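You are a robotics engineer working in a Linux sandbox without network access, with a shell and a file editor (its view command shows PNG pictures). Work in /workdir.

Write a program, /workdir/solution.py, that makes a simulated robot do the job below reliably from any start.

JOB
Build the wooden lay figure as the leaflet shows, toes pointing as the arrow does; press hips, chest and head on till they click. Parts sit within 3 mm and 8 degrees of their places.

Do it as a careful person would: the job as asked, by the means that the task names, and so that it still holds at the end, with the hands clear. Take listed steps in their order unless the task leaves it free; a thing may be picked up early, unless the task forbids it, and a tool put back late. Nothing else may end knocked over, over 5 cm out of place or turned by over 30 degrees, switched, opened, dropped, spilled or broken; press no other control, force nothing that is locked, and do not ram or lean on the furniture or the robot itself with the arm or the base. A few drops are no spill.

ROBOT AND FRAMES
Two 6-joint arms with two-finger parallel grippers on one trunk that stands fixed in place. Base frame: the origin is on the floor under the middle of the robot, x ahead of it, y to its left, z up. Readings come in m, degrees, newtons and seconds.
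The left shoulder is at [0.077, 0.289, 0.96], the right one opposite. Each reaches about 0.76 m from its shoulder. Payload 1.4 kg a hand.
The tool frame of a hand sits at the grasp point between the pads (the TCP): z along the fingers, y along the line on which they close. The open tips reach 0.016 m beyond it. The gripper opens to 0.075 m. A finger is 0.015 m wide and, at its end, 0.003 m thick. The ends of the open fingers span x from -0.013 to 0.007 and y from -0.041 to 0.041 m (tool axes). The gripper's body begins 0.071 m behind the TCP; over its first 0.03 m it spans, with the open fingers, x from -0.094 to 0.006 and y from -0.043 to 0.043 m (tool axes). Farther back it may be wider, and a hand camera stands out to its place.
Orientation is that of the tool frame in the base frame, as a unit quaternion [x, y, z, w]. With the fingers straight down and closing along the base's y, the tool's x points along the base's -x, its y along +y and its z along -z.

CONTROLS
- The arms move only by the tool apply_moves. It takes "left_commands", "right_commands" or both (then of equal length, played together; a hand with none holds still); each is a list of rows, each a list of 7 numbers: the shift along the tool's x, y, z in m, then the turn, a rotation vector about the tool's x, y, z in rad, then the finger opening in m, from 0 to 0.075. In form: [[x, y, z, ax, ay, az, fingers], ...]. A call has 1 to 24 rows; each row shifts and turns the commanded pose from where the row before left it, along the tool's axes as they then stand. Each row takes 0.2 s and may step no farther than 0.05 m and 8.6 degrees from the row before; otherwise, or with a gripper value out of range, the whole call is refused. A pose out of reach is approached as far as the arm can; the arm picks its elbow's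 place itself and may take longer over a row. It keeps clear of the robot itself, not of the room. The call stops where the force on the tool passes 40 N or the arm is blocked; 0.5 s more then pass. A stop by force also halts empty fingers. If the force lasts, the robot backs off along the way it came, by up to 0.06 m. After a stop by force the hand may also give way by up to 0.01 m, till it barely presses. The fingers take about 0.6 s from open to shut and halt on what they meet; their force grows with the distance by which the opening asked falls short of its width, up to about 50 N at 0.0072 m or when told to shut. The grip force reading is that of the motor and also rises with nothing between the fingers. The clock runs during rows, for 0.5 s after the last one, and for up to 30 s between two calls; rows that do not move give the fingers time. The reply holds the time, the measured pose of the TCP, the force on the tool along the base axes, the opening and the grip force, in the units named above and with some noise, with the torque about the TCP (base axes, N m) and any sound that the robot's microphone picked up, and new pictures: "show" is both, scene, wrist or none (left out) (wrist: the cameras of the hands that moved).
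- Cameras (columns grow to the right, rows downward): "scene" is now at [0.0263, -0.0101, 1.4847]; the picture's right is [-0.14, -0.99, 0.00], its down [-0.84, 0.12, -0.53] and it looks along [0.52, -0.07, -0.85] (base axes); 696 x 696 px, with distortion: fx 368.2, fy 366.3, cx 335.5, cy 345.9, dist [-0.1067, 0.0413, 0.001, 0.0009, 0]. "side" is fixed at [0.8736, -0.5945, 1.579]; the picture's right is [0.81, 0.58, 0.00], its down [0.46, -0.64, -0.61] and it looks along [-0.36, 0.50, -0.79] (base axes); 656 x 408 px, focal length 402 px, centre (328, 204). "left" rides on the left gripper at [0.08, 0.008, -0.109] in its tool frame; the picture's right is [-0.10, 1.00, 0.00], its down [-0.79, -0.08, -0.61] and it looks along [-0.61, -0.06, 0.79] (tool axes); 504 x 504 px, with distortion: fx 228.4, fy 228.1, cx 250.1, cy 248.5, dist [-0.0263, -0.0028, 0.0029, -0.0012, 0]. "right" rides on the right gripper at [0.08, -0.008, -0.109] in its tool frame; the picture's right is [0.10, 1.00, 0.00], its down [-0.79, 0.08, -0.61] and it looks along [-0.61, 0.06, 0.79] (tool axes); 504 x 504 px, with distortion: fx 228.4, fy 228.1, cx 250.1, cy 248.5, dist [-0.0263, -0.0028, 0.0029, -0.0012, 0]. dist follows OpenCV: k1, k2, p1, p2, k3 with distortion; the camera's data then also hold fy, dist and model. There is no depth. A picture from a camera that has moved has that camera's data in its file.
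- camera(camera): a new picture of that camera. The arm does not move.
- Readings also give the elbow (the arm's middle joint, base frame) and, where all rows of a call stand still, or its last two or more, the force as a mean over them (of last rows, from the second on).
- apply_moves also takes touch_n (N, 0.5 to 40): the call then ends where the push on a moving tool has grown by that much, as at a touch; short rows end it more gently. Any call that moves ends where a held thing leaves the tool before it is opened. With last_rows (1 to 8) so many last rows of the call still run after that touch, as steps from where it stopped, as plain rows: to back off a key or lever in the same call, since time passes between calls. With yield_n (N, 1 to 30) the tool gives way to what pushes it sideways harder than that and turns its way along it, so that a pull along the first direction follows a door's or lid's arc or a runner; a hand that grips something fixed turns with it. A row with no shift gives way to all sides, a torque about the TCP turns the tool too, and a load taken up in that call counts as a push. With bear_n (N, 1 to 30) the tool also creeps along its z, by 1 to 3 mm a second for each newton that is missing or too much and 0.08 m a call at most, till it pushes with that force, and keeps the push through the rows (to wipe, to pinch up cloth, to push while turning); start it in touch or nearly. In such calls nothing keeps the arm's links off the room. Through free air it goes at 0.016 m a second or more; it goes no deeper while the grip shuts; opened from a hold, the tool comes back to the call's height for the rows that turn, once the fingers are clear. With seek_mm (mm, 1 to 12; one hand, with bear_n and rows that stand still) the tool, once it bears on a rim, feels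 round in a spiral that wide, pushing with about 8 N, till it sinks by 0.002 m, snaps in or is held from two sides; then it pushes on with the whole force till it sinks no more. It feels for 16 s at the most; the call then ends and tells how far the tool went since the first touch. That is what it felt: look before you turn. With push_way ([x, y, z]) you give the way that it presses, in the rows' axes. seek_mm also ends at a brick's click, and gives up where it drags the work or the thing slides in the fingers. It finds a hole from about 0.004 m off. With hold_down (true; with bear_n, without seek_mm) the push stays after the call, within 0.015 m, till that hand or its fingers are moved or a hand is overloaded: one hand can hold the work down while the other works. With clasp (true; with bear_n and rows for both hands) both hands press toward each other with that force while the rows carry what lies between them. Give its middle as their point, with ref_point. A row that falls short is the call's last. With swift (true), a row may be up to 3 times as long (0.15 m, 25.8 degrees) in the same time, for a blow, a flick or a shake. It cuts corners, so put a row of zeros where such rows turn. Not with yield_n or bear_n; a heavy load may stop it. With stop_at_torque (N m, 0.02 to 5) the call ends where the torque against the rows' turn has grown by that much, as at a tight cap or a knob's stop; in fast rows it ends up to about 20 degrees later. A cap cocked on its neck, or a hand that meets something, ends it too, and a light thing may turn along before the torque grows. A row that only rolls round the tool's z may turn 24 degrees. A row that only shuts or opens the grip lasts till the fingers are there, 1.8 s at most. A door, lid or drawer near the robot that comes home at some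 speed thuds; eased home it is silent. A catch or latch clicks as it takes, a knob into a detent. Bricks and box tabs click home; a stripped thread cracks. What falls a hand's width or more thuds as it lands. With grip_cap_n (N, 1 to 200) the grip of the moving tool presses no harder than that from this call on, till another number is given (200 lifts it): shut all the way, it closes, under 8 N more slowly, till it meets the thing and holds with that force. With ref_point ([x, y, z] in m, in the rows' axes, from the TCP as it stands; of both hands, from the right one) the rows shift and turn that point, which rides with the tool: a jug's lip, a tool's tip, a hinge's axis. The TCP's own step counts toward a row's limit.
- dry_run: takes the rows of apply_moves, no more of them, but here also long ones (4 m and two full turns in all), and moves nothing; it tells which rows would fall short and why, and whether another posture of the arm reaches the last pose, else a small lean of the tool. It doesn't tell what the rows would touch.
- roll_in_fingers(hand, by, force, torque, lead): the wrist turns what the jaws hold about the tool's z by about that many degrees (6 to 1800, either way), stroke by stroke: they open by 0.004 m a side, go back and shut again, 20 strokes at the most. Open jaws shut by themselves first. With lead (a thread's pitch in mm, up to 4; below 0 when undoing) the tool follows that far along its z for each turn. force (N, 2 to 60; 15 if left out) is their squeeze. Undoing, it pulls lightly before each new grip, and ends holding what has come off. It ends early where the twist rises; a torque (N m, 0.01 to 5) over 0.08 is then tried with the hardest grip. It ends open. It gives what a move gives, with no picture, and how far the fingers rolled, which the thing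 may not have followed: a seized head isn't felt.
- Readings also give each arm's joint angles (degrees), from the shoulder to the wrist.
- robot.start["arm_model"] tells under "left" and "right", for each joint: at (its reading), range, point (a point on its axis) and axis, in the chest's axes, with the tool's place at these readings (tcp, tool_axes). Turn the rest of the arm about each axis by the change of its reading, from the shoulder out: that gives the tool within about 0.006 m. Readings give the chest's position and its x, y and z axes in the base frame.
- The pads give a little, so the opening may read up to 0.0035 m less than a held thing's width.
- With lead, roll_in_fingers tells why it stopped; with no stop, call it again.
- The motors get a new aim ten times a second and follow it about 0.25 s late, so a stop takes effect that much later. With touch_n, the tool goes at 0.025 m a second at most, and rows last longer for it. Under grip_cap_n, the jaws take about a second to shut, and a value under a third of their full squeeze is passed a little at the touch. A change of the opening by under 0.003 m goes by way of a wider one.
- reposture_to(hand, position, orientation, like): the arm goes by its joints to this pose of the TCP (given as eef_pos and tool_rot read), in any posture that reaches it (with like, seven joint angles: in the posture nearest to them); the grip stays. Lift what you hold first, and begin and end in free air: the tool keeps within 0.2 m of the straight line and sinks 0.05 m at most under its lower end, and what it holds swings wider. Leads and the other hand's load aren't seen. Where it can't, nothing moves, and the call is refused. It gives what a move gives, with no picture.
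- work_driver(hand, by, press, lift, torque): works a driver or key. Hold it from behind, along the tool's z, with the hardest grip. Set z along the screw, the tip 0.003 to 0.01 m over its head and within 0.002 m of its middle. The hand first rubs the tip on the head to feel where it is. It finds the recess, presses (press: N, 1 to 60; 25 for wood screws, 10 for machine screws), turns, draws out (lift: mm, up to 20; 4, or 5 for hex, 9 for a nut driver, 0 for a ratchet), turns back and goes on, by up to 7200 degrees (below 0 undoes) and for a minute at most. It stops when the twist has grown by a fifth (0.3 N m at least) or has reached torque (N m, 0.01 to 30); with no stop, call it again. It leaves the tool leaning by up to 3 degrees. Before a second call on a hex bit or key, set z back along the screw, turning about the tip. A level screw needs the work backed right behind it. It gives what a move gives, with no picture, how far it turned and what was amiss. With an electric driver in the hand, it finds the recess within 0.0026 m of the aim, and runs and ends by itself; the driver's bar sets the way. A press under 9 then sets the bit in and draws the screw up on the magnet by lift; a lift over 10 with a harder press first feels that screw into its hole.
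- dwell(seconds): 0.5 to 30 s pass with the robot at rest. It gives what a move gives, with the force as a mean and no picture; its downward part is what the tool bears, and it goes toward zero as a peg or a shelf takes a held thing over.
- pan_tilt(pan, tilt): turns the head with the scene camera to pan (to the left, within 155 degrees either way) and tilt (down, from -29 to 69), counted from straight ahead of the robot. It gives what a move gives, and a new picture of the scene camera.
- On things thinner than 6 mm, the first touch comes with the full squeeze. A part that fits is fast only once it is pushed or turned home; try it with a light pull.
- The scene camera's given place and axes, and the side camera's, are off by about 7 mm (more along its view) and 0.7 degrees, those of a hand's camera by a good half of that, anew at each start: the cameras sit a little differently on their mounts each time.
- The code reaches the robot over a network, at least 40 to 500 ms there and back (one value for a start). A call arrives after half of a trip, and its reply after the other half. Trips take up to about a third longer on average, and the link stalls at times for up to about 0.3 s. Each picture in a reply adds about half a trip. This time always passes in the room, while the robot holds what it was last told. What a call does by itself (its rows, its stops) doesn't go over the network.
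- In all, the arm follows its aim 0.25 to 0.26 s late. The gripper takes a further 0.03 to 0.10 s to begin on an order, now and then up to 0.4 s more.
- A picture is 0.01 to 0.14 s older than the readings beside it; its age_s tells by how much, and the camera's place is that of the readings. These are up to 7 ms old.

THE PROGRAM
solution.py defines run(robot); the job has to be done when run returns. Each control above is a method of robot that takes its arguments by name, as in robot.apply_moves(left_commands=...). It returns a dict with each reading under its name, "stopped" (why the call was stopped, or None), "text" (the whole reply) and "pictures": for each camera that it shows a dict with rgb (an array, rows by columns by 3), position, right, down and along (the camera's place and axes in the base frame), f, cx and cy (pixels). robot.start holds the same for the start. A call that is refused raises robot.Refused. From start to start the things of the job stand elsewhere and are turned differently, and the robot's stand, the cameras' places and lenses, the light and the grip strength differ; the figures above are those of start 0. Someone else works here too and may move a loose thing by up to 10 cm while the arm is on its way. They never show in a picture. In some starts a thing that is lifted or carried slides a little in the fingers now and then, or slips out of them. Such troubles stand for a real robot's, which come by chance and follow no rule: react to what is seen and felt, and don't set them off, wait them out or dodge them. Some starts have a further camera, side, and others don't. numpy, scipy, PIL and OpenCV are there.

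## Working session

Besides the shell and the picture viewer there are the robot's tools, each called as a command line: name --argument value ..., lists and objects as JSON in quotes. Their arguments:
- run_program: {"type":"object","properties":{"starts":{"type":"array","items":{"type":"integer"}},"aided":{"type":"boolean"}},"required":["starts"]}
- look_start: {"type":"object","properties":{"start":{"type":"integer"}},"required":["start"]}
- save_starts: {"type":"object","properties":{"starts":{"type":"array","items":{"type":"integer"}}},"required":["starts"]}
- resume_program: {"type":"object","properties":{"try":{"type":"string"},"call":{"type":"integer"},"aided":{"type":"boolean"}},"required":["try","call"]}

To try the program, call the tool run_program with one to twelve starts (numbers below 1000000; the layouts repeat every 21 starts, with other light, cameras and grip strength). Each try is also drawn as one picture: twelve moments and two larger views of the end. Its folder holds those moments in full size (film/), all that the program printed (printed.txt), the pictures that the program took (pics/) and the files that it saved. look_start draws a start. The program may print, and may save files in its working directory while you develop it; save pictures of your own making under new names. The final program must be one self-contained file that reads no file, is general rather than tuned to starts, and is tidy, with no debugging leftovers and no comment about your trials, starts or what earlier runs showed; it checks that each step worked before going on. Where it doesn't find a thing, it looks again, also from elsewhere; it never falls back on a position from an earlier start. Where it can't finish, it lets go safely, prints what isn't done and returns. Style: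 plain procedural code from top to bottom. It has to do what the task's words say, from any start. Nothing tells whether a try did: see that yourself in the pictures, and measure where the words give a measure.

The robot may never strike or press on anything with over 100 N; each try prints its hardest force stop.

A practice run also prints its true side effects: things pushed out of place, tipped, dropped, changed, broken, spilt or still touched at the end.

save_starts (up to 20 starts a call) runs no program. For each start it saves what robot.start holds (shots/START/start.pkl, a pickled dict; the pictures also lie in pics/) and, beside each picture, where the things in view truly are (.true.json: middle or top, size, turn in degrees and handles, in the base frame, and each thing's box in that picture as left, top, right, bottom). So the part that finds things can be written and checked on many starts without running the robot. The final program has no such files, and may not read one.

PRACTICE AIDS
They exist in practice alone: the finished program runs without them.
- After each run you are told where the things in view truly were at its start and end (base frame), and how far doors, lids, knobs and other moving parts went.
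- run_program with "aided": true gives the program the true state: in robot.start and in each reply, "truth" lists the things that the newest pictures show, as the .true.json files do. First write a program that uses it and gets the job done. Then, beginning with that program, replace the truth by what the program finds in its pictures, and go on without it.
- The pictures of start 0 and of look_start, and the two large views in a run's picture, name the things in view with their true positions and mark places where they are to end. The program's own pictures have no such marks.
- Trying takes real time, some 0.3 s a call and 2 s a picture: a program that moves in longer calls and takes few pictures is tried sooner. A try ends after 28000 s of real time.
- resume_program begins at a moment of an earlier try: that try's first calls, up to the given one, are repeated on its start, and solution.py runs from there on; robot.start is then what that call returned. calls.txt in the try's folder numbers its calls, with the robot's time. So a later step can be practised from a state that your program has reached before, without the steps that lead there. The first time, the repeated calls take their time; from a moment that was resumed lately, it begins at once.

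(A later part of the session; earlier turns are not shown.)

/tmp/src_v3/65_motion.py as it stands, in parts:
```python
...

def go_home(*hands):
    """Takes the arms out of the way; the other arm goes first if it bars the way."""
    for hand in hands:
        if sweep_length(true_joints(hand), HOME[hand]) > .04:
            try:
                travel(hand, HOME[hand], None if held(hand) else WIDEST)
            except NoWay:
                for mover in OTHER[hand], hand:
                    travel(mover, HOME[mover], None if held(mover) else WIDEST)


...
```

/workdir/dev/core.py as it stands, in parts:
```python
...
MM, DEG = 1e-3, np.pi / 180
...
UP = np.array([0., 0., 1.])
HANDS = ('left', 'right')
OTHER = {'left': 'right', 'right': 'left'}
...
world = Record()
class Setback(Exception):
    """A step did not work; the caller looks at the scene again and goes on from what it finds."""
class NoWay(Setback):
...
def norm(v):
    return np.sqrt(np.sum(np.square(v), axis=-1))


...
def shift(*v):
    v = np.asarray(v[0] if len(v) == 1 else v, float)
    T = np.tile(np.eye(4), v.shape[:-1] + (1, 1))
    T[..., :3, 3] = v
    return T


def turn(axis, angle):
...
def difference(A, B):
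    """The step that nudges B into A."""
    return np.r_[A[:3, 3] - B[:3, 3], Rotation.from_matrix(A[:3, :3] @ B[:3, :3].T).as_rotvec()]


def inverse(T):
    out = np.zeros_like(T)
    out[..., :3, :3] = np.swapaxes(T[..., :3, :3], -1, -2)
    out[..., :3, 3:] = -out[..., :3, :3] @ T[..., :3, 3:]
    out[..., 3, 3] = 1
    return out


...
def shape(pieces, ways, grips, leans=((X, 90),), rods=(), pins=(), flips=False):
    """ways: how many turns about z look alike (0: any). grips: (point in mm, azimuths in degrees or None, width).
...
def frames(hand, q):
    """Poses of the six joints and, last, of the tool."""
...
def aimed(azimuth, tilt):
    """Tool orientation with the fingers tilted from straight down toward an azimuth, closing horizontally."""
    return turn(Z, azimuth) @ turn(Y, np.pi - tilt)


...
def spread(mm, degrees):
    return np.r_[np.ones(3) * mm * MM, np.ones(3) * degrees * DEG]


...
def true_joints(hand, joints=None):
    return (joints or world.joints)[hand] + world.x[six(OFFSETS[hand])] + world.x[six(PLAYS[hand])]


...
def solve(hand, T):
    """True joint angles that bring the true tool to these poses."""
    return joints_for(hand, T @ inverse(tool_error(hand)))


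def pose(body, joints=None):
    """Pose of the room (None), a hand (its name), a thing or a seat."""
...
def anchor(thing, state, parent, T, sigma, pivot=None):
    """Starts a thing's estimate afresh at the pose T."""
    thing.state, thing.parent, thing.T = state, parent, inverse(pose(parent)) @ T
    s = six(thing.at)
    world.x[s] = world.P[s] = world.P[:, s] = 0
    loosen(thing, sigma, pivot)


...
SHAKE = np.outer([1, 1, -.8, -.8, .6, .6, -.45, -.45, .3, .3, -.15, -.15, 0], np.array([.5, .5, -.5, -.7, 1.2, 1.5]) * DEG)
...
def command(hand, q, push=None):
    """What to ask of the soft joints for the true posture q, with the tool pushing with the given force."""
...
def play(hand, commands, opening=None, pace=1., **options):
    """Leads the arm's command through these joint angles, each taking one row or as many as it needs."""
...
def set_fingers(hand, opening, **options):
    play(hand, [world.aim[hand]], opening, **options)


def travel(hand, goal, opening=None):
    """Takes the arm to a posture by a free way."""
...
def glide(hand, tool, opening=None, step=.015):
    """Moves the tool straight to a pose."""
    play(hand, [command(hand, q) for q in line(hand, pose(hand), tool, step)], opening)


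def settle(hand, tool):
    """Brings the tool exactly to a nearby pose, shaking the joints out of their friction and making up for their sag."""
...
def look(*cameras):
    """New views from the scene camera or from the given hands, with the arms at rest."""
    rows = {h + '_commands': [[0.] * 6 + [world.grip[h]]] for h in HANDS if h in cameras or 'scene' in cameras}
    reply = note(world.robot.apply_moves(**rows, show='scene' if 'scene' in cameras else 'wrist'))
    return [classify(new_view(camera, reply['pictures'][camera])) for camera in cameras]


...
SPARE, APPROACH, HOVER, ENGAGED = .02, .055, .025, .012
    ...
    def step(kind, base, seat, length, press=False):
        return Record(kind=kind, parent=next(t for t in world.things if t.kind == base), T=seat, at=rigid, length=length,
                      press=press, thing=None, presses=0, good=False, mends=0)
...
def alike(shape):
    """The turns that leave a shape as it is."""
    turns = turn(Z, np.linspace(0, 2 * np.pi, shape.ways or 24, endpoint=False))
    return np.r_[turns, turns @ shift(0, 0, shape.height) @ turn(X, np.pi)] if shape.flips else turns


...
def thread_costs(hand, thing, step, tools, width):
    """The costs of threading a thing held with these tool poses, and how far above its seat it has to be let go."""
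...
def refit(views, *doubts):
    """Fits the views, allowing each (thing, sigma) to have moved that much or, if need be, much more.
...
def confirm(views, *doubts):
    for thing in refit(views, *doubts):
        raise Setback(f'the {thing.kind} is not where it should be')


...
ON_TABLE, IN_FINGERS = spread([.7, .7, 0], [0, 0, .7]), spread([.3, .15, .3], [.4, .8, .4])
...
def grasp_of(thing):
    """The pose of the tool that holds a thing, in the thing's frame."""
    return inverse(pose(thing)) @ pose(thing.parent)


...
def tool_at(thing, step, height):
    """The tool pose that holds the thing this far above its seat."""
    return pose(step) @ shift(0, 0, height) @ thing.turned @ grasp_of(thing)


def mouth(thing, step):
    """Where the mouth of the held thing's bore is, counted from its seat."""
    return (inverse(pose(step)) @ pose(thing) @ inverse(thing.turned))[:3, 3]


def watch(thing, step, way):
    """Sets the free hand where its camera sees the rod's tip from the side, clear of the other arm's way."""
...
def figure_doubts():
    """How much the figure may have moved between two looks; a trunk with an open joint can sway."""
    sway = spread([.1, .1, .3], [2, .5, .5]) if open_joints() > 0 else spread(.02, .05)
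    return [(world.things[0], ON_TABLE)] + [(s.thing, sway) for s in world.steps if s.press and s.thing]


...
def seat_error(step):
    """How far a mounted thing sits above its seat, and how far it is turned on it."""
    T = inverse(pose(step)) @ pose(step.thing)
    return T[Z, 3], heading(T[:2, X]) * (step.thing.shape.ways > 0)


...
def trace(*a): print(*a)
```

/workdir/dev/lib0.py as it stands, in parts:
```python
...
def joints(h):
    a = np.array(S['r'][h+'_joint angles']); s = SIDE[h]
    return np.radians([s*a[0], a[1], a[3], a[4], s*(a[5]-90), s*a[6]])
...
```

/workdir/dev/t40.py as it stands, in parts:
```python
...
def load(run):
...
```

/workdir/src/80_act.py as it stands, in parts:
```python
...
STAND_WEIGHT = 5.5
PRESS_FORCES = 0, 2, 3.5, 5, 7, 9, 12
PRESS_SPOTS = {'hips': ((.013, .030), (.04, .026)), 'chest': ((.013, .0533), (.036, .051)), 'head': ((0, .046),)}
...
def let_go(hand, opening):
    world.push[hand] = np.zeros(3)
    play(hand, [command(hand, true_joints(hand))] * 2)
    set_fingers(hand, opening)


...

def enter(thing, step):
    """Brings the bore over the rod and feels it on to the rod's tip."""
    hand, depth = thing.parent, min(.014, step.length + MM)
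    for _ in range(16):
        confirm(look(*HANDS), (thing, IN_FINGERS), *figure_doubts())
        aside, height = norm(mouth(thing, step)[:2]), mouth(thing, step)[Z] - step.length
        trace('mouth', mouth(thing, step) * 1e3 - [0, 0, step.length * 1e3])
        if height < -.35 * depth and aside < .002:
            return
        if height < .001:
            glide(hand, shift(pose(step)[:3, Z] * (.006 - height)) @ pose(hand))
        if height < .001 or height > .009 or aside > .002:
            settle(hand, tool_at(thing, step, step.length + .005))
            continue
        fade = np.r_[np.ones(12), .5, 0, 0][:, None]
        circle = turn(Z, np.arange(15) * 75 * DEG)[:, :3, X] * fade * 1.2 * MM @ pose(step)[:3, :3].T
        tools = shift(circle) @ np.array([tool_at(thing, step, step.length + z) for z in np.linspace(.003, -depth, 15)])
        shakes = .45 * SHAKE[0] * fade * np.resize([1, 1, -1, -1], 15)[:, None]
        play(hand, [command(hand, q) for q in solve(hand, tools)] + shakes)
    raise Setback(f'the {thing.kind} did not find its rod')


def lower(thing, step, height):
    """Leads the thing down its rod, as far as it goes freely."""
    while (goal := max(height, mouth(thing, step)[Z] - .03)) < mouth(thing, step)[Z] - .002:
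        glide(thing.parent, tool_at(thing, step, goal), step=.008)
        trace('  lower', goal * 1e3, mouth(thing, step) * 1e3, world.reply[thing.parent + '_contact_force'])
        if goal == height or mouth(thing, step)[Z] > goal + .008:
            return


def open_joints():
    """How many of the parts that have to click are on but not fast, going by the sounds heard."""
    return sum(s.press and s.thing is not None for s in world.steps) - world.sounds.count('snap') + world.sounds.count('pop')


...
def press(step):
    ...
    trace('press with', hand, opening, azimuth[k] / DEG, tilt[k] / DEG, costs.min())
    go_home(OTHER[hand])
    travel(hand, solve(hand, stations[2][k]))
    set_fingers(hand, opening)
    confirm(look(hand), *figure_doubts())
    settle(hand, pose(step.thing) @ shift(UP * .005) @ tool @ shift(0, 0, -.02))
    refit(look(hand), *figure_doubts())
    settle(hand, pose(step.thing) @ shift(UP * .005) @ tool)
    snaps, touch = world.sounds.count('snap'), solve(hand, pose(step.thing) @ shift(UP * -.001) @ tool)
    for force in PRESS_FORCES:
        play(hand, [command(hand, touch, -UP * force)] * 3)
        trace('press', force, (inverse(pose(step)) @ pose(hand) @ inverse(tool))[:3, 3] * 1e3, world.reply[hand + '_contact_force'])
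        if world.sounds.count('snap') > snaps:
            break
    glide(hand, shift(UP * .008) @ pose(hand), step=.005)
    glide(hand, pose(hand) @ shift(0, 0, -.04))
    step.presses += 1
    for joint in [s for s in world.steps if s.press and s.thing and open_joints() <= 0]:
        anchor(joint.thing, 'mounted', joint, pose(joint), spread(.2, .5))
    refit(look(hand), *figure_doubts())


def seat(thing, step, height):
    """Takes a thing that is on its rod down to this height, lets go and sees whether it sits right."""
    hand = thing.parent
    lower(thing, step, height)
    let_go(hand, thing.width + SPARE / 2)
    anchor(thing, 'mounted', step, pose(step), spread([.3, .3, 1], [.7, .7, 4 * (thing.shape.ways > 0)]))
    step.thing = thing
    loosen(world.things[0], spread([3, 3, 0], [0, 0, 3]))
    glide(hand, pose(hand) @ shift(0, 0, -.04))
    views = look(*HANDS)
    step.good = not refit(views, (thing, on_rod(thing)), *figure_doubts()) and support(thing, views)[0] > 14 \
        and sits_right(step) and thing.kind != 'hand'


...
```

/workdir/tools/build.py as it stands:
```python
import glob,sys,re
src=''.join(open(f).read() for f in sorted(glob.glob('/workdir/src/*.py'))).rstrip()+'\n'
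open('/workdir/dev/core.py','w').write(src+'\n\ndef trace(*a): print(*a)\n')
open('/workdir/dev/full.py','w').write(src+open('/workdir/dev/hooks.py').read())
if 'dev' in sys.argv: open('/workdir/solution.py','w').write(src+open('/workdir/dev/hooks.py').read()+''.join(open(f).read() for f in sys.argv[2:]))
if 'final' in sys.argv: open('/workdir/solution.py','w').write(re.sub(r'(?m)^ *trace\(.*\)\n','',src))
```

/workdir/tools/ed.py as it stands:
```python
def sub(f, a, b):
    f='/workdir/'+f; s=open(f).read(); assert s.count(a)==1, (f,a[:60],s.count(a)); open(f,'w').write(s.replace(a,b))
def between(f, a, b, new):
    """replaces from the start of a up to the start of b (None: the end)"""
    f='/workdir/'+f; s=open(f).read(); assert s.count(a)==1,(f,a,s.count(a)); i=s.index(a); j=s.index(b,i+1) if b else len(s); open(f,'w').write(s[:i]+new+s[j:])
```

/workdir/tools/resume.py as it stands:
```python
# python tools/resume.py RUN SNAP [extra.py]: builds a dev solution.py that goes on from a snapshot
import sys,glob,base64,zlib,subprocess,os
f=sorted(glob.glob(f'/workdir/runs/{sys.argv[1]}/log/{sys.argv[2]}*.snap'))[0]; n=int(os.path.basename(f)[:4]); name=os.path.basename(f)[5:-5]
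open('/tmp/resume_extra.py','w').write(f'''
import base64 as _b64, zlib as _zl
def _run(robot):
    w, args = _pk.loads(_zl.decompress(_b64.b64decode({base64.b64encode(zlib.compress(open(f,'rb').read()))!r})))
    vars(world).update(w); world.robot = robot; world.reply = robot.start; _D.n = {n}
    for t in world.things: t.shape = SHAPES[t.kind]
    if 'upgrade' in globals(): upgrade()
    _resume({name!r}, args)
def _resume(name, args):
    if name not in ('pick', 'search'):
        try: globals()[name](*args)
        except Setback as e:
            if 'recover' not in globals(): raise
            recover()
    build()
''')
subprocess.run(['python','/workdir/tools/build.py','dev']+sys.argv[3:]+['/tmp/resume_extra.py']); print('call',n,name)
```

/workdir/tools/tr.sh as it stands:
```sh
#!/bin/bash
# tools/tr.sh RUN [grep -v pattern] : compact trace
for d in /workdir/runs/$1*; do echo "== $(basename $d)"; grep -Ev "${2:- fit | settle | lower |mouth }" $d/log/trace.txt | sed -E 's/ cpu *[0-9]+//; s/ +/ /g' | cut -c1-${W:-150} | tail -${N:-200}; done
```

```bash
cd /workdir; cat > dev/x3.py <<'EOF'
def thread(thing, step):
    hand, turns = thing.parent, alike(thing.shape); w = OTHER[hand]
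    costs, drops = thread_costs(hand, thing, step, turns @ grasp_of(thing), thing.width)
    thing.turned, drop = turns[costs.argmin()], drops[costs.argmin()]
    last = tool_at(thing, step, drop)
    way = solve(hand, np.array([tool_at(thing, step, step.length + HOVER), last, last @ shift(0, 0, -.04)]))
    travel(hand, way[0]); watch(thing, step, way)
    def say(s):
        refit(look(*HANDS), (thing, IN_FINGERS), *figure_doubts()); trace(s, mouth(thing, step) * 1e3, difference(inverse(pose(step)) @ pose(thing) @ inverse(thing.turned), np.eye(4))[3:] / DEG, world.reply[hand + '_contact_force'], (world.aim[hand] - world.joints[hand]) / DEG)
    say('hover'); settle(hand, tool_at(thing, step, step.length + .005)); say('near')
    play(hand, command(hand, solve(hand, tool_at(thing, step, .007))) + .4 * SHAKE[6:]); say('touch')
    n = len(world.sounds)
    for f in 1, 2, 3, 4, 5, 6.5, 8, 10, 12:
        play(hand, command(hand, solve(hand, tool_at(thing, step, mouth(thing, step)[Z] - .001)), -UP * f) + .25 * SHAKE[8:]); say(f'f {f}')
        if len(world.sounds) > n: break
    set_fingers(hand, thing.width + .012); play(hand, [command(hand, true_joints(hand))] * 3)
    anchor(thing, 'mounted', step, pose(step), spread([.3, .3, 3], [2, 2, 0])); step.thing = thing
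    glide(hand, pose(hand) @ shift(0, 0, -.04)); refit(look(*HANDS), *figure_doubts()); trace(seat_error(step))
    raise ValueError
EOF
python tools/resume.py 019_start0 0398 dev/x3.py
```

```text
call 398 thread
```

resume_program --try "019_start0" --call 398

```text
start 0: the program ran to its end; ended at 883 s after 29 calls; force stops 0; side effects: none; picture: runs/021_start0/film.png
truly, at the start (base frame, m): figure stand middle [0.558, 0.063, 0.82], turned 174.0 degrees; waist ball middle [0.474, -0.109, 0.746], turned 147.0 degrees; wooden foot middle [0.448, 0.022, 0.745], turned -137.0 degrees; wooden shin middle [0.455, 0.082, 0.763], turned 85.0 degrees; knee ball middle [0.453, -0.067, 0.746], turned 142.0 degrees; wooden thigh middle [0.462, 0.282, 0.766], turned -128.0 degrees; wooden upper arm middle [0.402, -0.265, 0.76], turned 102.0 degrees; wooden forearm middle [0.68, -0.273, 0.756], turned 101.0 degrees; wooden hand middle [0.734, -0.27, 0.753], turned -39.0 degrees; wooden foot middle [0.625, -0.253, 0.745], turned -4.0 degrees; wooden shin middle [0.697, -0.132, 0.763], turned 93.0 degrees; knee ball middle [0.388, -0.069, 0.746], turned 2.0 degrees; wooden thigh middle [0.468, 0.19, 0.766], turned 153.0 degrees; wooden upper arm middle [0.405, -0.353, 0.76], turned 118.0 degrees; wooden forearm middle [0.412, -0.099, 0.756], turned 77.0 degrees; wooden hand middle [0.754, -0.302, 0.753], turned 118.0 degrees
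truly, at the end (base frame, m): figure stand middle [0.539, -0.024, 0.82], turned 88.0 degrees; waist ball middle [0.54, -0.024, 0.927], turned 113.0 degrees; wooden foot middle [0.548, -0.042, 0.765], turned 89.0 degrees; wooden shin middle [0.539, -0.042, 0.796], turned 68.0 degrees; knee ball middle [0.539, -0.042, 0.828], turned 139.0 degrees; wooden thigh middle [0.539, -0.006, 0.862], turned -136.0 degrees; wooden upper arm middle [0.402, -0.265, 0.76], turned 102.0 degrees; wooden forearm middle [0.68, -0.273, 0.756], turned 101.0 degrees; wooden hand middle [0.734, -0.27, 0.753], turned -39.0 degrees; wooden foot middle [0.549, -0.005, 0.765], turned 96.0 degrees; wooden shin middle [0.54, -0.006, 0.796], turned 54.0 degrees; knee ball middle [0.54, -0.006, 0.828], turned 16.0 degrees; wooden thigh middle [0.539, -0.042, 0.862], turned 144.0 degrees; wooden upper arm middle [0.405, -0.353, 0.76], turned 118.0 degrees; wooden forearm middle [0.412, -0.099, 0.756], turned 77.0 degrees; wooden hand middle [0.754, -0.302, 0.753], turned 118.0 degrees
EXC ValueError()
```

```bash
cd /workdir; W=200 tools/tr.sh 021 " fit | settle |^ "; grep -E " f [0-9]|touch|near|heard|\(" runs/021_start0/log/trace.txt | grep -v "File\|~~\|\^" | cut -c1-200 | head -30
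```

```text
== 021_start0
[ 401 839s] hover [-1.96 5.33 34.75] [ 1.56 1.42 -0.67] [-2.4, -1.0, -0.5] [-0.45 0.09 0.29 -1.36 -0.56 -0.59]
[ 405 849s] near [ 0.92 0.92 15.41] [-0.57 -0.14 -0.18] [-0.8, -0.2, 0.9] [-0.37 0.36 -0.86 0.25 0.02 -0.07]
[ 407 852s] touch [-0.78 0.26 11. ] [-0.44 -0.13 -0.64] [-1.5, 0.4, -0.2] [-0.41 0.46 -0.27 -0.24 -0.33 -0.4 ]
[ 409 856s] f 1 [-0.46 0.3 9.35] [ 0.16 0.26 -0.43] [2.0, 0.5, -0.1] [-0.45 0.5 -0.24 0.68 -0.51 -0.35]
[ 411 859s] f 2 [ 0.16 -0.04 7.7 ] [ 0.11 0.16 -0.56] [-0.7, -0.3, 1.1] [-0.43 0.9 -0.03 1.66 -0.44 -0.34]
[ 413 862s] f 3 [ 0.16 -0.04 6.54] [ 0. 0.1 -0.44] [-0.5, 0.0, 1.8] [-0.47 1.38 0. 2.78 -0.43 -0.51]
[ 415 865s] f 4 [ 0.22 -0.1 5.37] [-0.16 0.03 -0.56] [1.2, 0.8, 5.0] [-0.48 1.75 0.38 3.47 -0.56 -0.35]
[ 417 868s] f 5 [ 0.25 -0.13 5.12] [-0.19 0.08 -0.48] [0.8, -1.1, 5.1] [-0.45 2.06 0.97 4.06 -0.6 -0.33]
[ 419 871s] f 6.5 [ 0.18 -0.01 4.49] [ 0.14 0.17 -0.35] [0.8, -0.1, 7.0] [-0.37 2.56 1.47 5.13 -0.44 -0.24]
[ 421 874s] f 8 [ 0.23 -0.07 3.75] [-0.06 -0.04 -0.37] [1.7, 0.1, 8.5] [-0.44 3.03 1.99 6.32 -0.56 -0.34]
[ 422 874s] ['heard: snap'] None
[ 423 878s] f 10 [ 0.14 0.09 -0.24] [-0.11 0.02 -0.27] [1.1, -0.3, 8.6] [-0.43 3.9 1.82 8.22 -0.55 -0.38]
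[ 424 878s] ['heard: pop'] None
[ 427 883s] (-0.0003103951034587604, -0.0)
Traceback (most recent call last):
ValueError
[ 427 883s] end; real 134 MB 141
[ 405    849s cpu   3] near [ 0.92  0.92 15.41] [-0.57 -0.14 -0.18] [-0.8, -0.2, 0.9] [-0.37  0.36 -0.86  0.25  0.02 -0.07]
[ 407    852s cpu   3] touch [-0.78  0.26 11.  ] [-0.44 -0.13 -0.64] [-1.5, 0.4, -0.2] [-0.41  0.46 -0.27 -0.24 -0.33 -0.4 ]
[ 409    856s cpu   4] f 1 [-0.46  0.3   9.35] [ 0.16  0.26 -0.43] [2.0, 0.5, -0.1] [-0.45  0.5  -0.24  0.68 -0.51 -0.35]
[ 411    859s cpu   5] f 2 [ 0.16 -0.04  7.7 ] [ 0.11  0.16 -0.56] [-0.7, -0.3, 1.1] [-0.43  0.9  -0.03  1.66 -0.44 -0.34]
[ 413    862s cpu   5] f 3 [ 0.16 -0.04  6.54] [ 0.    0.1  -0.44] [-0.5, 0.0, 1.8] [-0.47  1.38  0.    2.78 -0.43 -0.51]
[ 415    865s cpu   6] f 4 [ 0.22 -0.1   5.37] [-0.16  0.03 -0.56] [1.2, 0.8, 5.0] [-0.48  1.75  0.38  3.47 -0.56 -0.35]
[ 417    868s cpu   6] f 5 [ 0.25 -0.13  5.12] [-0.19  0.08 -0.48] [0.8, -1.1, 5.1] [-0.45  2.06  0.97  4.06 -0.6  -0.33]
[ 419    871s cpu   6] f 6.5 [ 0.18 -0.01  4.49] [ 0.14  0.17 -0.35] [0.8, -0.1, 7.0] [-0.37  2.56  1.47  5.13 -0.44 -0.24]
[ 421    874s cpu   7] f 8 [ 0.23 -0.07  3.75] [-0.06 -0.04 -0.37] [1.7, 0.1, 8.5] [-0.44  3.03  1.99  6.32 -0.56 -0.34]
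[ 422    874s cpu   7]     ['heard: snap'] None
[ 423    878s cpu   8] f 10 [ 0.14  0.09 -0.24] [-0.11  0.02 -0.27] [1.1, -0.3, 8.6] [-0.43  3.9   1.82  8.22 -0.55 -0.38]
[ 424    878s cpu   8]     ['heard: pop'] None
[ 427    883s cpu   9] (-0.0003103951034587604, -0.0)
Traceback (most recent call last):
```

```bash
cd /workdir; cat > /tmp/e.py <<'EOF'
import sys; sys.path.insert(0,'/workdir/tools')
from ed import *
sub('src/65_motion.py','def go_home(*hands):','''def creep(hand, tool, learn):
    """One small step of a slow motion; the given share of what the joints fall short by is asked for on top from then on."""
    goal = solve(hand, tool)
    play(hand, np.linspace(world.aim[hand], command(hand, goal), 3)[1:])
    world.sag[hand] = np.clip(world.sag[hand] + learn * (true_joints(hand) - goal), -1.5 * DEG, 1.5 * DEG)


def go_home(*hands):''')
between('src/80_act.py','def enter(thing, step):','def open_joints','''def lower(thing, step, height, stride, learn):
    """Leads the thing along its rod's line in small steps, down to this height. Returns whether it followed."""
    start = mouth(thing, step)[Z]
    for goal in np.linspace(start, height, int(abs(start - height) / stride) + 2)[1:]:
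        creep(thing.parent, tool_at(thing, step, goal), learn)
        trace('  lower', goal * 1e3, mouth(thing, step) * 1e3, world.reply[thing.parent + '_contact_force'])
        if not learn and mouth(thing, step)[Z] > goal + .004:
            return False
    return True


def enter(thing, step):
    """Brings the bore over the rod and on to it."""
    hand, tip = thing.parent, step.length
    for attempt in range(5):
        confirm(look(*HANDS), (thing, IN_FINGERS), *figure_doubts())
        lower(thing, step, tip + .005, .004, 1)
        confirm(look(*HANDS), (thing, IN_FINGERS), *figure_doubts())
        for height in .004, .003, .002, .002, .002:
            creep(hand, tool_at(thing, step, tip + height), 1)
            trace('  aim', mouth(thing, step) * 1e3 - [0, 0, tip * 1e3])
            if norm(mouth(thing, step)[:2]) < .6 * MM:
                break
        if not lower(thing, step, max(tip - .008, 0), .003, 0):
            circle = turn(Z, np.arange(12) * 60 * DEG)[:, :3, X] * np.r_[np.ones(10), .5, 0][:, None] @ pose(step)[:3, :3].T
            tools = shift(circle * (1.5 + attempt / 2) * MM) @ tool_at(thing, step, mouth(thing, step)[Z] - .004)
            play(hand, [command(hand, q) for q in solve(hand, tools)])
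        confirm(look(*HANDS), (thing, IN_FINGERS), *figure_doubts())
        trace('mouth', mouth(thing, step) * 1e3 - [0, 0, tip * 1e3])
        if mouth(thing, step)[Z] < tip - (.0025 if step.press else .004) and norm(mouth(thing, step)[:2]) < .0015:
            return
        glide(hand, shift(pose(step)[:3, Z] * .018) @ pose(hand), step=.004)
    raise Setback(f'the {thing.kind} did not find its rod')


def push_on(thing, step):
    """Pushes a tight-fitting part far enough on to stand by itself, and eases off again."""
    hand, peak = thing.parent, 0
    for force in 1.5, 3, 4.5:
        if mouth(thing, step)[Z] > .003:
            goal, peak = solve(hand, tool_at(thing, step, mouth(thing, step)[Z] - MM)), force
            play(hand, command(hand, goal, -UP * force) + .25 * SHAKE[8:])
            trace('  push', force, mouth(thing, step) * 1e3)
    play(hand, [command(hand, true_joints(hand), -UP * force) for force in np.linspace(peak, 0, 6)])


''')
sub('src/80_act.py',"    lower(thing, step, height)\n    let_go","    push_on(thing, step) if step.press else lower(thing, step, height, .004 if step.parent.kind == 'chest' else .008, 0)\n    let_go")
sub('src/80_act.py',"pose(step), spread([.3, .3, 1], [.7, .7, 4 * (thing.shape.ways > 0)]))","pose(step) @ shift(UP * rest), spread([.3, .3, 1], [.7, .7, 4 * (thing.shape.ways > 0)]))")
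sub('src/80_act.py',"    let_go(hand, thing.width + SPARE / 2)\n","    rest = max(mouth(thing, step)[Z], 0) * (thing.kind == 'head')\n    let_go(hand, thing.width + SPARE / 2)\n")
sub('src/80_act.py',"PRESS_FORCES = 0, 2, 3.5, 5, 7, 9, 12","PRESS_FORCES = 0, 2, 3.5, 5, 6.5, 8, 9.5, 11, 12.5, 14")
between('src/80_act.py',"    snaps, touch =","    glide(hand, shift(UP * .008)",'''    snaps, touch = world.sounds.count('snap'), pose(step.thing) @ tool
    for force in PRESS_FORCES:
        depth = min(-MM, (pose(hand) - touch)[Z, 3] - MM)
        play(hand, np.linspace(world.aim[hand], command(hand, solve(hand, shift(UP * depth) @ touch), -UP * force), 4)[1:])
        trace('press', force, (inverse(pose(step)) @ pose(hand) @ inverse(tool))[:3, 3] * 1e3, world.reply[hand + '_contact_force'])
        if world.sounds.count('snap') > snaps:
            break
    play(hand, [command(hand, true_joints(hand), -UP * f) for f in np.linspace(force, 0, 5)])
''')
EOF
python /tmp/e.py; python tools/resume.py 019_start0 0398
```

```text
call 398 thread
```

resume_program --try "019_start0" --call 398

```text
start 0: the program ran to its end; ended at 1171 s after 211 calls; force stops 0; side effects: lf head is still touched; picture: runs/022_start0/film.png
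truly, at the start (base frame, m): figure stand middle [0.558, 0.063, 0.82], turned 174.0 degrees; waist ball middle [0.474, -0.109, 0.746], turned 147.0 degrees; wooden foot middle [0.448, 0.022, 0.745], turned -137.0 degrees; wooden shin middle [0.455, 0.082, 0.763], turned 85.0 degrees; knee ball middle [0.453, -0.067, 0.746], turned 142.0 degrees; wooden thigh middle [0.462, 0.282, 0.766], turned -128.0 degrees; wooden upper arm middle [0.402, -0.265, 0.76], turned 102.0 degrees; wooden forearm middle [0.68, -0.273, 0.756], turned 101.0 degrees; wooden hand middle [0.734, -0.27, 0.753], turned -39.0 degrees; wooden foot middle [0.625, -0.253, 0.745], turned -4.0 degrees; wooden shin middle [0.697, -0.132, 0.763], turned 93.0 degrees; knee ball middle [0.388, -0.069, 0.746], turned 2.0 degrees; wooden thigh middle [0.468, 0.19, 0.766], turned 153.0 degrees; wooden upper arm middle [0.405, -0.353, 0.76], turned 118.0 degrees; wooden forearm middle [0.412, -0.099, 0.756], turned 77.0 degrees; wooden hand middle [0.754, -0.302, 0.753], turned 118.0 degrees
truly, at the end (base frame, m): figure stand middle [0.539, -0.024, 0.82], turned 89.0 degrees; waist ball middle [0.545, -0.024, 0.925], turned 111.0 degrees; wooden foot middle [0.548, -0.042, 0.765], turned 89.0 degrees; wooden shin middle [0.539, -0.042, 0.796], turned 68.0 degrees; wooden thigh middle [0.539, -0.006, 0.862], turned -136.0 degrees; wooden upper arm middle [0.558, 0.023, 1.0], turned 137.0 degrees; wooden forearm middle [0.68, -0.273, 0.756], turned 101.0 degrees; wooden hand middle [0.734, -0.27, 0.753], turned -39.0 degrees; wooden foot middle [0.549, -0.005, 0.765], turned 96.0 degrees; wooden shin middle [0.54, -0.006, 0.796], turned 54.0 degrees; wooden thigh middle [0.538, -0.042, 0.862],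 turned 139.0 degrees; wooden upper arm middle [0.557, -0.071, 1.0], turned 154.0 degrees; wooden forearm middle [0.412, -0.099, 0.756], turned 77.0 degrees; wooden hand middle [0.754, -0.302, 0.753], turned 118.0 degrees; hip block middle [0.543, -0.024, 0.918], turned 89.0 degrees; chest block middle [0.557, -0.024, 0.997], turned -91.0 degrees
EXC Setback('the right arm was stopped: stopped in row 3 (right hand): the arm was blocked (hand on something outside); the commanded pose is now the meas
```

```bash
cd /workdir; N=400 W=130 tools/tr.sh 022 " fit | settle |^ "
```

```text
== 022_start0
[ 398 830s] thread head@[0.548, -0.404, 0.761] lean2 head seat [0.54, -0.012, 0.986]
[ 402 841s] lower 31.616864187184206 [ 1.78 2.4 29.74] [2.1, 1.6, 1.0]
[ 403 842s] lower 27.712648140388158 [ 0.56 0.53 28.75] [0.9, 0.3, 1.4]
[ 404 843s] lower 23.808432093592103 [-0.5 0.55 22.85] [1.5, 2.0, 0.9]
[ 405 844s] lower 19.90421604679605 [ 0.95 -0.53 22.83] [1.0, 1.4, 1.1]
[ 406 845s] lower 16.0 [-0.38 0.3 12.38] [0.0, 0.4, -0.4]
[ 408 847s] aim [0.33 0.32 8.94]
[ 409 848s] lower 17.11890205962265 [-0.37 0.53 17.24] [-1.8, -1.0, -1.0]
[ 410 850s] lower 14.295121647698119 [-0.59 0.12 16.24] [5.8, 3.7, 2.7]
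[ 411 851s] lower 11.47134123577359 [0.58 0.32 9.81] [0.4, 0.8, 1.7]
[ 412 852s] lower 8.647560823849059 [ 0.79 -0.05 8.65] [2.9, 1.6, 2.8]
[ 413 853s] lower 5.823780411924528 [ 0.95 -0.08 7.88] [0.3, 1.5, 2.0]
[ 414 854s] lower 2.999999999999999 [1.32 0.19 7.65] [0.8, 0.3, 2.5]
[ 416 858s] mouth [ 0.26 -0.19 -3.22]
[ 416 858s] seat head@[0.542, -0.012, 0.994] lean1 head seat [0.542, -0.012, 0.986] 
[ 417 860s] push 1.5 [0.79 0.69 7.52]
[ 418 862s] push 3 [0.56 1.06 6.29]
[ 419 863s] push 4.5 [0.09 0.65 4.3 ]
[ 424 869s] seated head [5.25 0. ]
[ 424 869s] press head seat [0.542, -0.012, 0.986]
[ 424 869s] press with right 0 300.0 45.0 2.02299854292431
[ 436 895s] press 0 [ 1.32 -1.57 6.76] [2.8, 1.3, 2.1]
[ 437 896s] press 2 [1.66 0.1 5.81] [-6.4, -3.4, -1.5]
[ 438 897s] press 3.5 [-0.05 0.88 5.35] [0.1, 0.5, 3.3]
[ 439 899s] press 5 [0.79 1.48 4.5 ] [-6.3, -3.9, 1.4]
[ 440 900s] press 6.5 [ 1.58 -0.35 4.11] [1.4, 0.7, 7.1]
[ 441 901s] press 8 [2.02 0.58 3.07] [5.0, 2.9, 9.5]
[ 442 902s] press 9.5 [1.39 0.57 1.26] [-1.5, -0.6, 6.8]
[ 443 902s] ['heard: snap'] None
[ 443 904s] press 11 [ 0.04 3.19 -2.81] [2.0, 0.6, 9.5]
[ 447 908s] pick upper arm@[0.409, -0.254, 0.739] lean0 left cost 0.9 tilt 55
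[ 459 936s] thread upper arm@[0.407, -0.252, 0.759] lean1 upper arm seat [0.541, 0.025, 0.984]
[ 463 947s] lower 108.14348552722103 [ -0.83 -1.11 109.94] [-2.3, -0.7, -1.7]
[ 464 948s] lower 104.35761414541578 [ 2.14 -0.19 103.35] [4.4, -1.2, 2.3]
[ 465 949s] lower 100.57174276361053 [ -0.7 0.45 102.27] [2.6, -0.9, 0.6]
[ 466 950s] lower 96.78587138180526 [-1.57 -0.2 98.43] [1.4, 0.2, 0.8]
[ 467 951s] lower 93.00000000000001 [-0.67 0.02 94.84] [0.0, 0.1, 0.6]
[ 469 953s] aim [0.26 0.42 3.71]
[ 470 954s] lower 88.78604633080374 [ 0.55 0.41 88.44] [0.3, 0.4, 1.1]
[ 471 955s] lower 85.85736422053583 [ 0.06 0.48 85.97] [-1.7, 0.0, -1.4]
[ 472 956s] lower 82.92868211026793 [-0.11 0.25 84.36] [2.2, -1.0, 1.4]
[ 473 958s] lower 80.00000000000001 [ 0.32 0.31 82.15] [-0.6, -0.4, -0.6]
[ 474 958s] mouth [ 0.13 0.31 -6.68]
[ 474 958s] seat upper arm@[0.542, 0.064, 1.055] lean27 upper arm seat [0.542, 0.026, 0.983] 
[ 475 960s] lower 77.3533954819693 [ 0.32 -0.31 75.77] [3.5, -0.8, 1.9]
[ 476 961s] lower 73.38742729870776 [ 0.07 -0.19 73.11] [1.1, -0.1, 1.6]
[ 477 962s] lower 69.42145911544623 [-0.28 0.13 70.29] [1.6, -0.6, -0.4]
[ 478 963s] lower 65.45549093218469 [-0.56 0.16 67.82] [-0.1, 0.0, 0.5]
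[ 479 964s] lower 61.489522748923136 [-0.64 0.07 64.32] [0.2, 0.1, 1.0]
[ 480 965s] lower 57.52355456566159 [-0.26 -0.11 59.93] [0.3, -0.2, 0.6]
[ 481 966s] lower 53.557586382400046 [-0.21 -0.19 57.98] [0.9, 0.2, 2.0]
[ 485 970s] seated upper arm [-0.78 0. ]
[ 485 970s] pick upper arm@[0.413, -0.341, 0.739] lean0 right cost 1.1 tilt 38
[ 497 995s] thread upper arm@[0.415, -0.341, 0.766] lean2 upper arm seat [0.543, -0.047, 0.983]
[ 501 1006s] lower 111.54774421295897 [ 0.11 3.48 109.53] [6.8, 1.2, 4.0]
[ 502 1007s] lower 107.83819537036717 [ 2.03 0.41 109.67] [6.6, 0.5, 4.4]
[ 503 1008s] lower 104.1286465277754 [ 0.25 0.17 106.46] [-6.3, 0.0, -4.5]
[ 504 1009s] lower 100.4190976851836 [-1.99 -0.46 97.35] [-2.1, -0.1, -1.4]
[ 505 1010s] lower 96.70954884259181 [ 0.07 -0.08 96.37] [0.6, 0.1, 0.2]
[ 506 1011s] lower 93.00000000000001 [-1.71 -0.01 91.7 ] [3.0, -0.4, 2.1]
[ 508 1013s] aim [-1.51 -0.28 3.82]
[ 509 1014s] aim [1.5 1.11 2.59]
[ 510 1016s] aim [1.33 1.35 3.57]
[ 511 1016s] aim [ 2.18 -0.04 4.26]
[ 512 1018s] aim [-0.39 0.47 1.11]
[ 513 1018s] lower 86.83585595017803 [-0.88 -0.06 85.85] [1.2, -0.6, 0.5]
[ 514 1020s] lower 84.55723730011869 [-0.1 -0.46 83.74] [1.9, 1.5, 2.1]
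[ 515 1020s] ['heard: pop'] None
[ 515 1021s] lower 82.27861865005936 [-1.28 0.08 79.88] [1.0, 0.7, 0.3]
[ 516 1022s] lower 80.00000000000001 [-0.8 0.24 77.46] [0.6, -0.1, 1.6]
[ 517 1022s] mouth [-0.44 -0.44 -9.53]
[ 517 1022s] seat upper arm@[0.542, -0.085, 1.052] lean28 upper arm seat [0.542, -0.048, 0.983] 
[ 518 1024s] lower 74.64969254168413 [-1.07 -0.96 73.3 ] [1.0, 0.7, 1.0]
[ 519 1025s] lower 70.82602451317445 [-1.61 -1.08 70.1 ] [-3.4, -0.6, -1.0]
[ 520 1026s] lower 67.00235648466476 [-1.29 -0.36 65.11] [2.4, -0.1, 1.0]
[ 521 1027s] lower 63.17868845615507 [-0.79 -0.19 61.11] [3.3, -0.1, 1.8]
[ 522 1028s] lower 59.35502042764537 [-0.28 0.09 57.75] [3.0, -0.5, 0.0]
[ 523 1029s] lower 55.531352399135685 [-0.45 -0.17 54.37] [1.5, 0.2, 0.8]
[ 524 1030s] lower 51.70768437062599 [-0.41 -0.14 50.68] [4.6, 0.0, 2.5]
[ 525 1031s] lower 47.8840163421163 [ 0.56 -0.36 47.64] [1.5, -0.8, 0.9]
[ 526 1032s] lower 44.0603483136066 [-0.07 -0.27 42.71] [1.5, 0.4, 1.8]
[ 527 1034s] lower 40.23668028509692 [-0.31 -0.21 38.96] [4.8, 0.8, 2.5]
[ 528 1035s] lower 36.41301225658722 [ 0.33 -0.45 36.29] [1.2, 0.0, 0.5]
[ 529 1036s] lower 32.589344228077536 [ 0.14 0.15 30.86] [1.9, 0.7, 0.7]
[ 530 1037s] lower 28.765676199567846 [-0.09 -0.01 28.03] [-2.2, -0.2, -0.7]
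[ 531 1038s] lower 24.94200817105815 [ 0.03 0.48 24.02] [1.2, 0.8, 1.4]
[ 532 1039s] lower 21.11834014254846 [ 0.62 0.93 20.48] [0.3, -0.5, 0.4]
[ 533 1040s] lower 17.294672114038768 [ 0.95 0.82 17.89] [1.4, 0.2, 0.3]
[ 534 1041s] lower 13.471004085529078 [ 0.72 0.84 14.79] [-1.9, -0.6, -1.0]
[ 535 1042s] lower 9.647336057019382 [ 0.92 1.1 11.28] [1.3, -0.3, -0.5]
[ 536 1043s] lower 5.823668028509699 [0.94 1.15 8.42] [0.1, 0.0, 1.0]
[ 537 1044s] lower 2.0 [0.66 1.28 5.96] [1.3, 0.3, 1.5]
[ 541 1048s] seated upper arm [-0.94 -0. ]
[ 541 1048s] press hips seat [0.542, -0.01, 0.889]
[ 541 1048s] press with right 0.04 0.0 85.0 10.726815040878138
[ 552 1074s] press 0 [-0.89 -0.35 4.1 ] [1.0, -0.4, 0.4]
[ 553 1076s] press 2 [-1.82 4.08 -6.7 ] [-3.9, -0.2, 1.2]
[ 554 1077s] press 3.5 [ -3.26 5.78 -22.48] [1.4, 0.7, 1.9]
[ 555 1078s] press 5 [ -5.28 9.15 -48.86] [0.4, -0.4, 1.2]
[ 556 1080s] press 6.5 [ -6.21 14.66 -81.27] [0.7, -0.5, 1.2]
[ 557 1081s] press 8 [ -5.81 15.34 -100.26] [-3.4, -2.2, 9.2]
[ 558 1082s] press 9.5 [ -5.99 12.33 -100.21] [-6.8, -2.5, 16.4]
[ 559 1083s] press 11 [ -6.03 11.61 -100.22] [-3.5, -2.7, 17.8]
[ 560 1085s] press 12.5 [ -6.37 11.06 -100.26] [-3.9, -1.6, 20.1]
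[ 561 1086s] press 14 [ -6.49 11.03 -100.75] [-4.9, -1.8, 22.6]
[ 565 1091s] press chest seat [0.547, -0.01, 0.932]
[ 565 1091s] press with right 0.036 270.0 55.0 3.2590704570685958
[ 579 1124s] press 0 [-0.74 -2.07 0.9 ] [3.4, 3.3, 3.4]
[ 580 1125s] press 2 [-0.91 -2.03 -0.12] [0.2, 0.5, 2.7]
[ 581 1126s] press 3.5 [ 0.15 -0.51 -0.66] [1.5, 2.0, 3.9]
[ 582 1127s] press 5 [ 0.87 0.02 -1.44] [-1.3, -1.1, 4.4]
[ 583 1128s] press 6.5 [ 0.44 -1.38 -1.39] [-2.3, -0.5, 4.5]
[ 584 1130s] press 8 [ 1. -1.08 -2.15] [-2.9, -2.0, 6.3]
[ 585 1131s] press 9.5 [-0.75 -2.48 -2.84] [-3.6, -3.2, 7.2]
[ 586 1132s] press 11 [ 0.01 -3.01 -3.4 ] [1.2, 0.0, 12.0]
[ 587 1133s] press 12.5 [-0.46 -2.61 -4.39] [1.7, 0.8, 11.8]
[ 588 1135s] press 14 [-0.46 -2.93 -5.15] [-0.7, -0.8, 12.9]
[ 592 1139s] press head seat [0.554, -0.011, 0.985]
[ 592 1139s] press with right 0 300.0 59.99999999999999 2.4116668913898933
[ 603 1163s] press 0 [ 0.23 -0.41 0.82] [-0.5, -1.0, 0.6]
[ 604 1164s] press 2 [-0.48 -0.05 -0.12] [-5.7, -2.8, -0.1]
[ 605 1166s] press 3.5 [ 0.48 -0.7 -0.43] [1.4, -0.2, 4.8]
[ 606 1167s] press 5 [-0.85 -2.48 -0.64] [5.6, 2.8, 7.7]
[ 607 1168s] press 6.5 [-0.06 -2.26 -2.19] [-3.8, -2.1, 3.8]
[ 608 1169s] press 8 [-0.73 -2.95 -2.16] [1.5, 0.9, 7.7]
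[ 609 1169s] [] stopped in row 3 (right hand): the arm was blocked (hand on something outside); the commanded pose is now the meas
[ 609 1171s] SETBACK the right arm was stopped: stopped in row 3 (right hand): the arm was blocked (hand on something outside); th
Traceback (most recent call last):
<run_path>.Setback: the right arm was stopped: stopped in row 3 (right hand): the arm was blocked (hand on something outside); the
[ 609 1171s] end; real 581 MB 141
```

```bash
cd /workdir; grep -n "0497\|0501" -r runs/022_start0/log/trace.txt | head -2; python - <<'EOF'
import sys; sys.path.insert(0,'/workdir/dev')
from t40 import *
for d in load('022_start0'):
    if d.n in (463,501): print(d.h,d.q/DEG, frames(d.h,d.q)[-1])
EOF
cat > dev/x4.py <<'EOF'
def survey(): pass
def place_stand(): pass
def build():
    h = 'right'; T0 = shift(.50, -.14, 1.12) @ aimed(20 * DEG, 45 * DEG); way = np.array([0, .47, -.88]); out = {}
    def series(name, n, rows, step, dither=0, still=0, period=2, poll=False):
        play(h, [solve(h, shift(-way * .01) @ T0)] * 4); s = -.01; res = []
        for i in range(n):
            Q = solve(h, np.array([shift(way * (s + step * (k + 1) / rows)) @ T0 for k in range(rows)])); s += step
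            sg = np.resize([1, -1] if period == 2 else [1, 1, -1, -1], rows)[:, None] * np.r_[np.ones(max(rows - 2, 0)), .5, 0][:rows, None]
            play(h, list(Q + sg * dither * np.array([.4, 1, -1, -1, .7, .6]) * DEG) + [Q[-1]] * still)
            r = np.r_[(world.aim[h] - world.joints[h]) / DEG, (pose(h)[:3, 3] - (shift(way * s) @ T0)[:3, 3]) * 1e3, world.reply[h + '_contact_force']]
            if poll:
                play(h, [Q[-1]]); r = np.r_[r, (world.aim[h] - world.joints[h]) / DEG]
            trace(name, r)
    series('A', 12, 2, .003, poll=True)
    series('B', 12, 8, .003)
    series('C', 8, 20, .004)
    series('D', 12, 8, .003, .4)
    series('E', 12, 8, .003, .8)
    series('F', 12, 8, .003, .3, period=4)
    series('G', 10, 8, .008)
EOF
python tools/build.py dev dev/x4.py
```

```text
left [-19.18  10.73  84.67  18.    10.69 -28.42] [[-0.56  0.25  0.79  0.53]
 [-0.3   0.83 -0.47  0.08]
 [-0.77 -0.5  -0.39  1.13]
 [ 0.    0.    0.    1.  ]]
right [ 11.27  26.75  52.06  56.57 -21.03  15.58] [[-0.79 -0.23  0.57  0.53]
 [ 0.1   0.87  0.48 -0.13]
 [-0.61  0.43 -0.66  1.11]
 [ 0.    0.    0.    1.  ]]
```

run_program --starts '[0,4]' --aided true

```text
start 0: the program ran to its end; ended at 202 s after 97 calls; force stops 0; side effects: none; picture: runs/023_start0/film.png
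truly, at the start (base frame, m): figure stand middle [0.558, 0.063, 0.82], turned 174.0 degrees; waist ball middle [0.474, -0.109, 0.746], turned 147.0 degrees; wooden foot middle [0.448, 0.022, 0.745], turned -137.0 degrees; wooden shin middle [0.455, 0.082, 0.763], turned 85.0 degrees; knee ball middle [0.453, -0.067, 0.746], turned 142.0 degrees; wooden thigh middle [0.462, 0.282, 0.766], turned -128.0 degrees; wooden upper arm middle [0.402, -0.265, 0.76], turned 102.0 degrees; wooden forearm middle [0.68, -0.273, 0.756], turned 101.0 degrees; wooden hand middle [0.734, -0.27, 0.753], turned -39.0 degrees; wooden foot middle [0.625, -0.253, 0.745], turned -4.0 degrees; wooden shin middle [0.697, -0.132, 0.763], turned 93.0 degrees; knee ball middle [0.388, -0.069, 0.746], turned 2.0 degrees; wooden thigh middle [0.468, 0.19, 0.766], turned 153.0 degrees; wooden upper arm middle [0.405, -0.353, 0.76], turned 118.0 degrees; wooden forearm middle [0.412, -0.099, 0.756], turned 77.0 degrees; wooden hand middle [0.754, -0.302, 0.753], turned 118.0 degrees
truly, at the end (base frame, m): figure stand middle [0.558, 0.063, 0.82], turned 174.0 degrees; waist ball middle [0.474, -0.109, 0.746], turned 147.0 degrees; wooden foot middle [0.448, 0.022, 0.745], turned -137.0 degrees; wooden shin middle [0.455, 0.082, 0.763], turned 85.0 degrees; knee ball middle [0.453, -0.067, 0.746], turned 142.0 degrees; wooden thigh middle [0.462, 0.282, 0.766], turned -128.0 degrees; wooden upper arm middle [0.402, -0.265, 0.76], turned 102.0 degrees; wooden forearm middle [0.68, -0.273, 0.756], turned 101.0 degrees; wooden hand middle [0.734, -0.27, 0.753], turned -39.0 degrees; wooden foot middle [0.625, -0.253, 0.745], turned -4.0 degrees; wooden shin middle [0.697, -0.132, 0.763],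 turned 93.0 degrees; knee ball middle [0.388, -0.069, 0.746], turned 2.0 degrees; wooden thigh middle [0.468, 0.19, 0.766], turned 153.0 degrees; wooden upper arm middle [0.405, -0.353, 0.76], turned 118.0 degrees; wooden forearm middle [0.412, -0.099, 0.756], turned 77.0 degrees; wooden hand middle [0.754, -0.302, 0.753], turned 118.0 degrees

start 4: the program ran to its end; ended at 199 s after 97 calls; force stops 0; side effects: none; picture: runs/023_start4/film.png
truly, at the start (base frame, m): figure stand middle [0.459, 0.073, 0.82], turned 74.0 degrees; waist ball middle [0.411, -0.097, 0.746], turned 137.0 degrees; wooden foot middle [0.537, 0.434, 0.745], turned -142.0 degrees; wooden shin middle [0.563, 0.289, 0.763], turned -63.0 degrees; knee ball middle [0.629, 0.289, 0.746], turned -112.0 degrees; wooden thigh middle [0.451, 0.247, 0.766], turned -4.0 degrees; wooden upper arm middle [0.504, -0.277, 0.76], turned 117.0 degrees; wooden forearm middle [0.474, -0.096, 0.756], turned 98.0 degrees; wooden hand middle [0.406, -0.266, 0.753], turned -75.0 degrees; wooden foot middle [0.35, 0.101, 0.745], turned -159.0 degrees; wooden shin middle [0.426, 0.431, 0.763], turned 138.0 degrees; knee ball middle [0.589, 0.112, 0.746], turned 59.0 degrees; wooden thigh middle [0.596, 0.156, 0.766], turned -170.0 degrees; wooden upper arm middle [0.539, -0.457, 0.751], turned -54.0 degrees; wooden forearm middle [0.411, -0.37, 0.756], turned 164.0 degrees; wooden hand middle [0.367, -0.233, 0.753], turned -165.0 degrees
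truly, at the end (base frame, m): figure stand middle [0.459, 0.073, 0.82], turned 74.0 degrees; waist ball middle [0.411, -0.097, 0.746], turned 137.0 degrees; wooden foot middle [0.537, 0.434, 0.745], turned -142.0 degrees; wooden shin middle [0.563, 0.289, 0.763], turned -63.0 degrees; knee ball middle [0.629, 0.289, 0.746], turned -112.0 degrees; wooden thigh middle [0.451, 0.247, 0.766], turned -4.0 degrees; wooden upper arm middle [0.504, -0.277, 0.76], turned 117.0 degrees; wooden forearm middle [0.474, -0.096, 0.756], turned 98.0 degrees; wooden hand middle [0.406, -0.266, 0.753], turned -75.0 degrees; wooden foot middle [0.35, 0.101, 0.745], turned -159.0 degrees; wooden shin middle [0.426, 0.431, 0.763], turned 138.0 degrees; knee ball middle [0.589, 0.112, 0.746], turned 59.0 degrees; wooden thigh middle [0.596, 0.156, 0.766], turned -170.0 degrees; wooden upper arm middle [0.539, -0.457, 0.751], turned -54.0 degrees; wooden forearm middle [0.411, -0.37, 0.756], turned 164.0 degrees; wooden hand middle [0.367, -0.233, 0.753], turned -165.0 degrees
```

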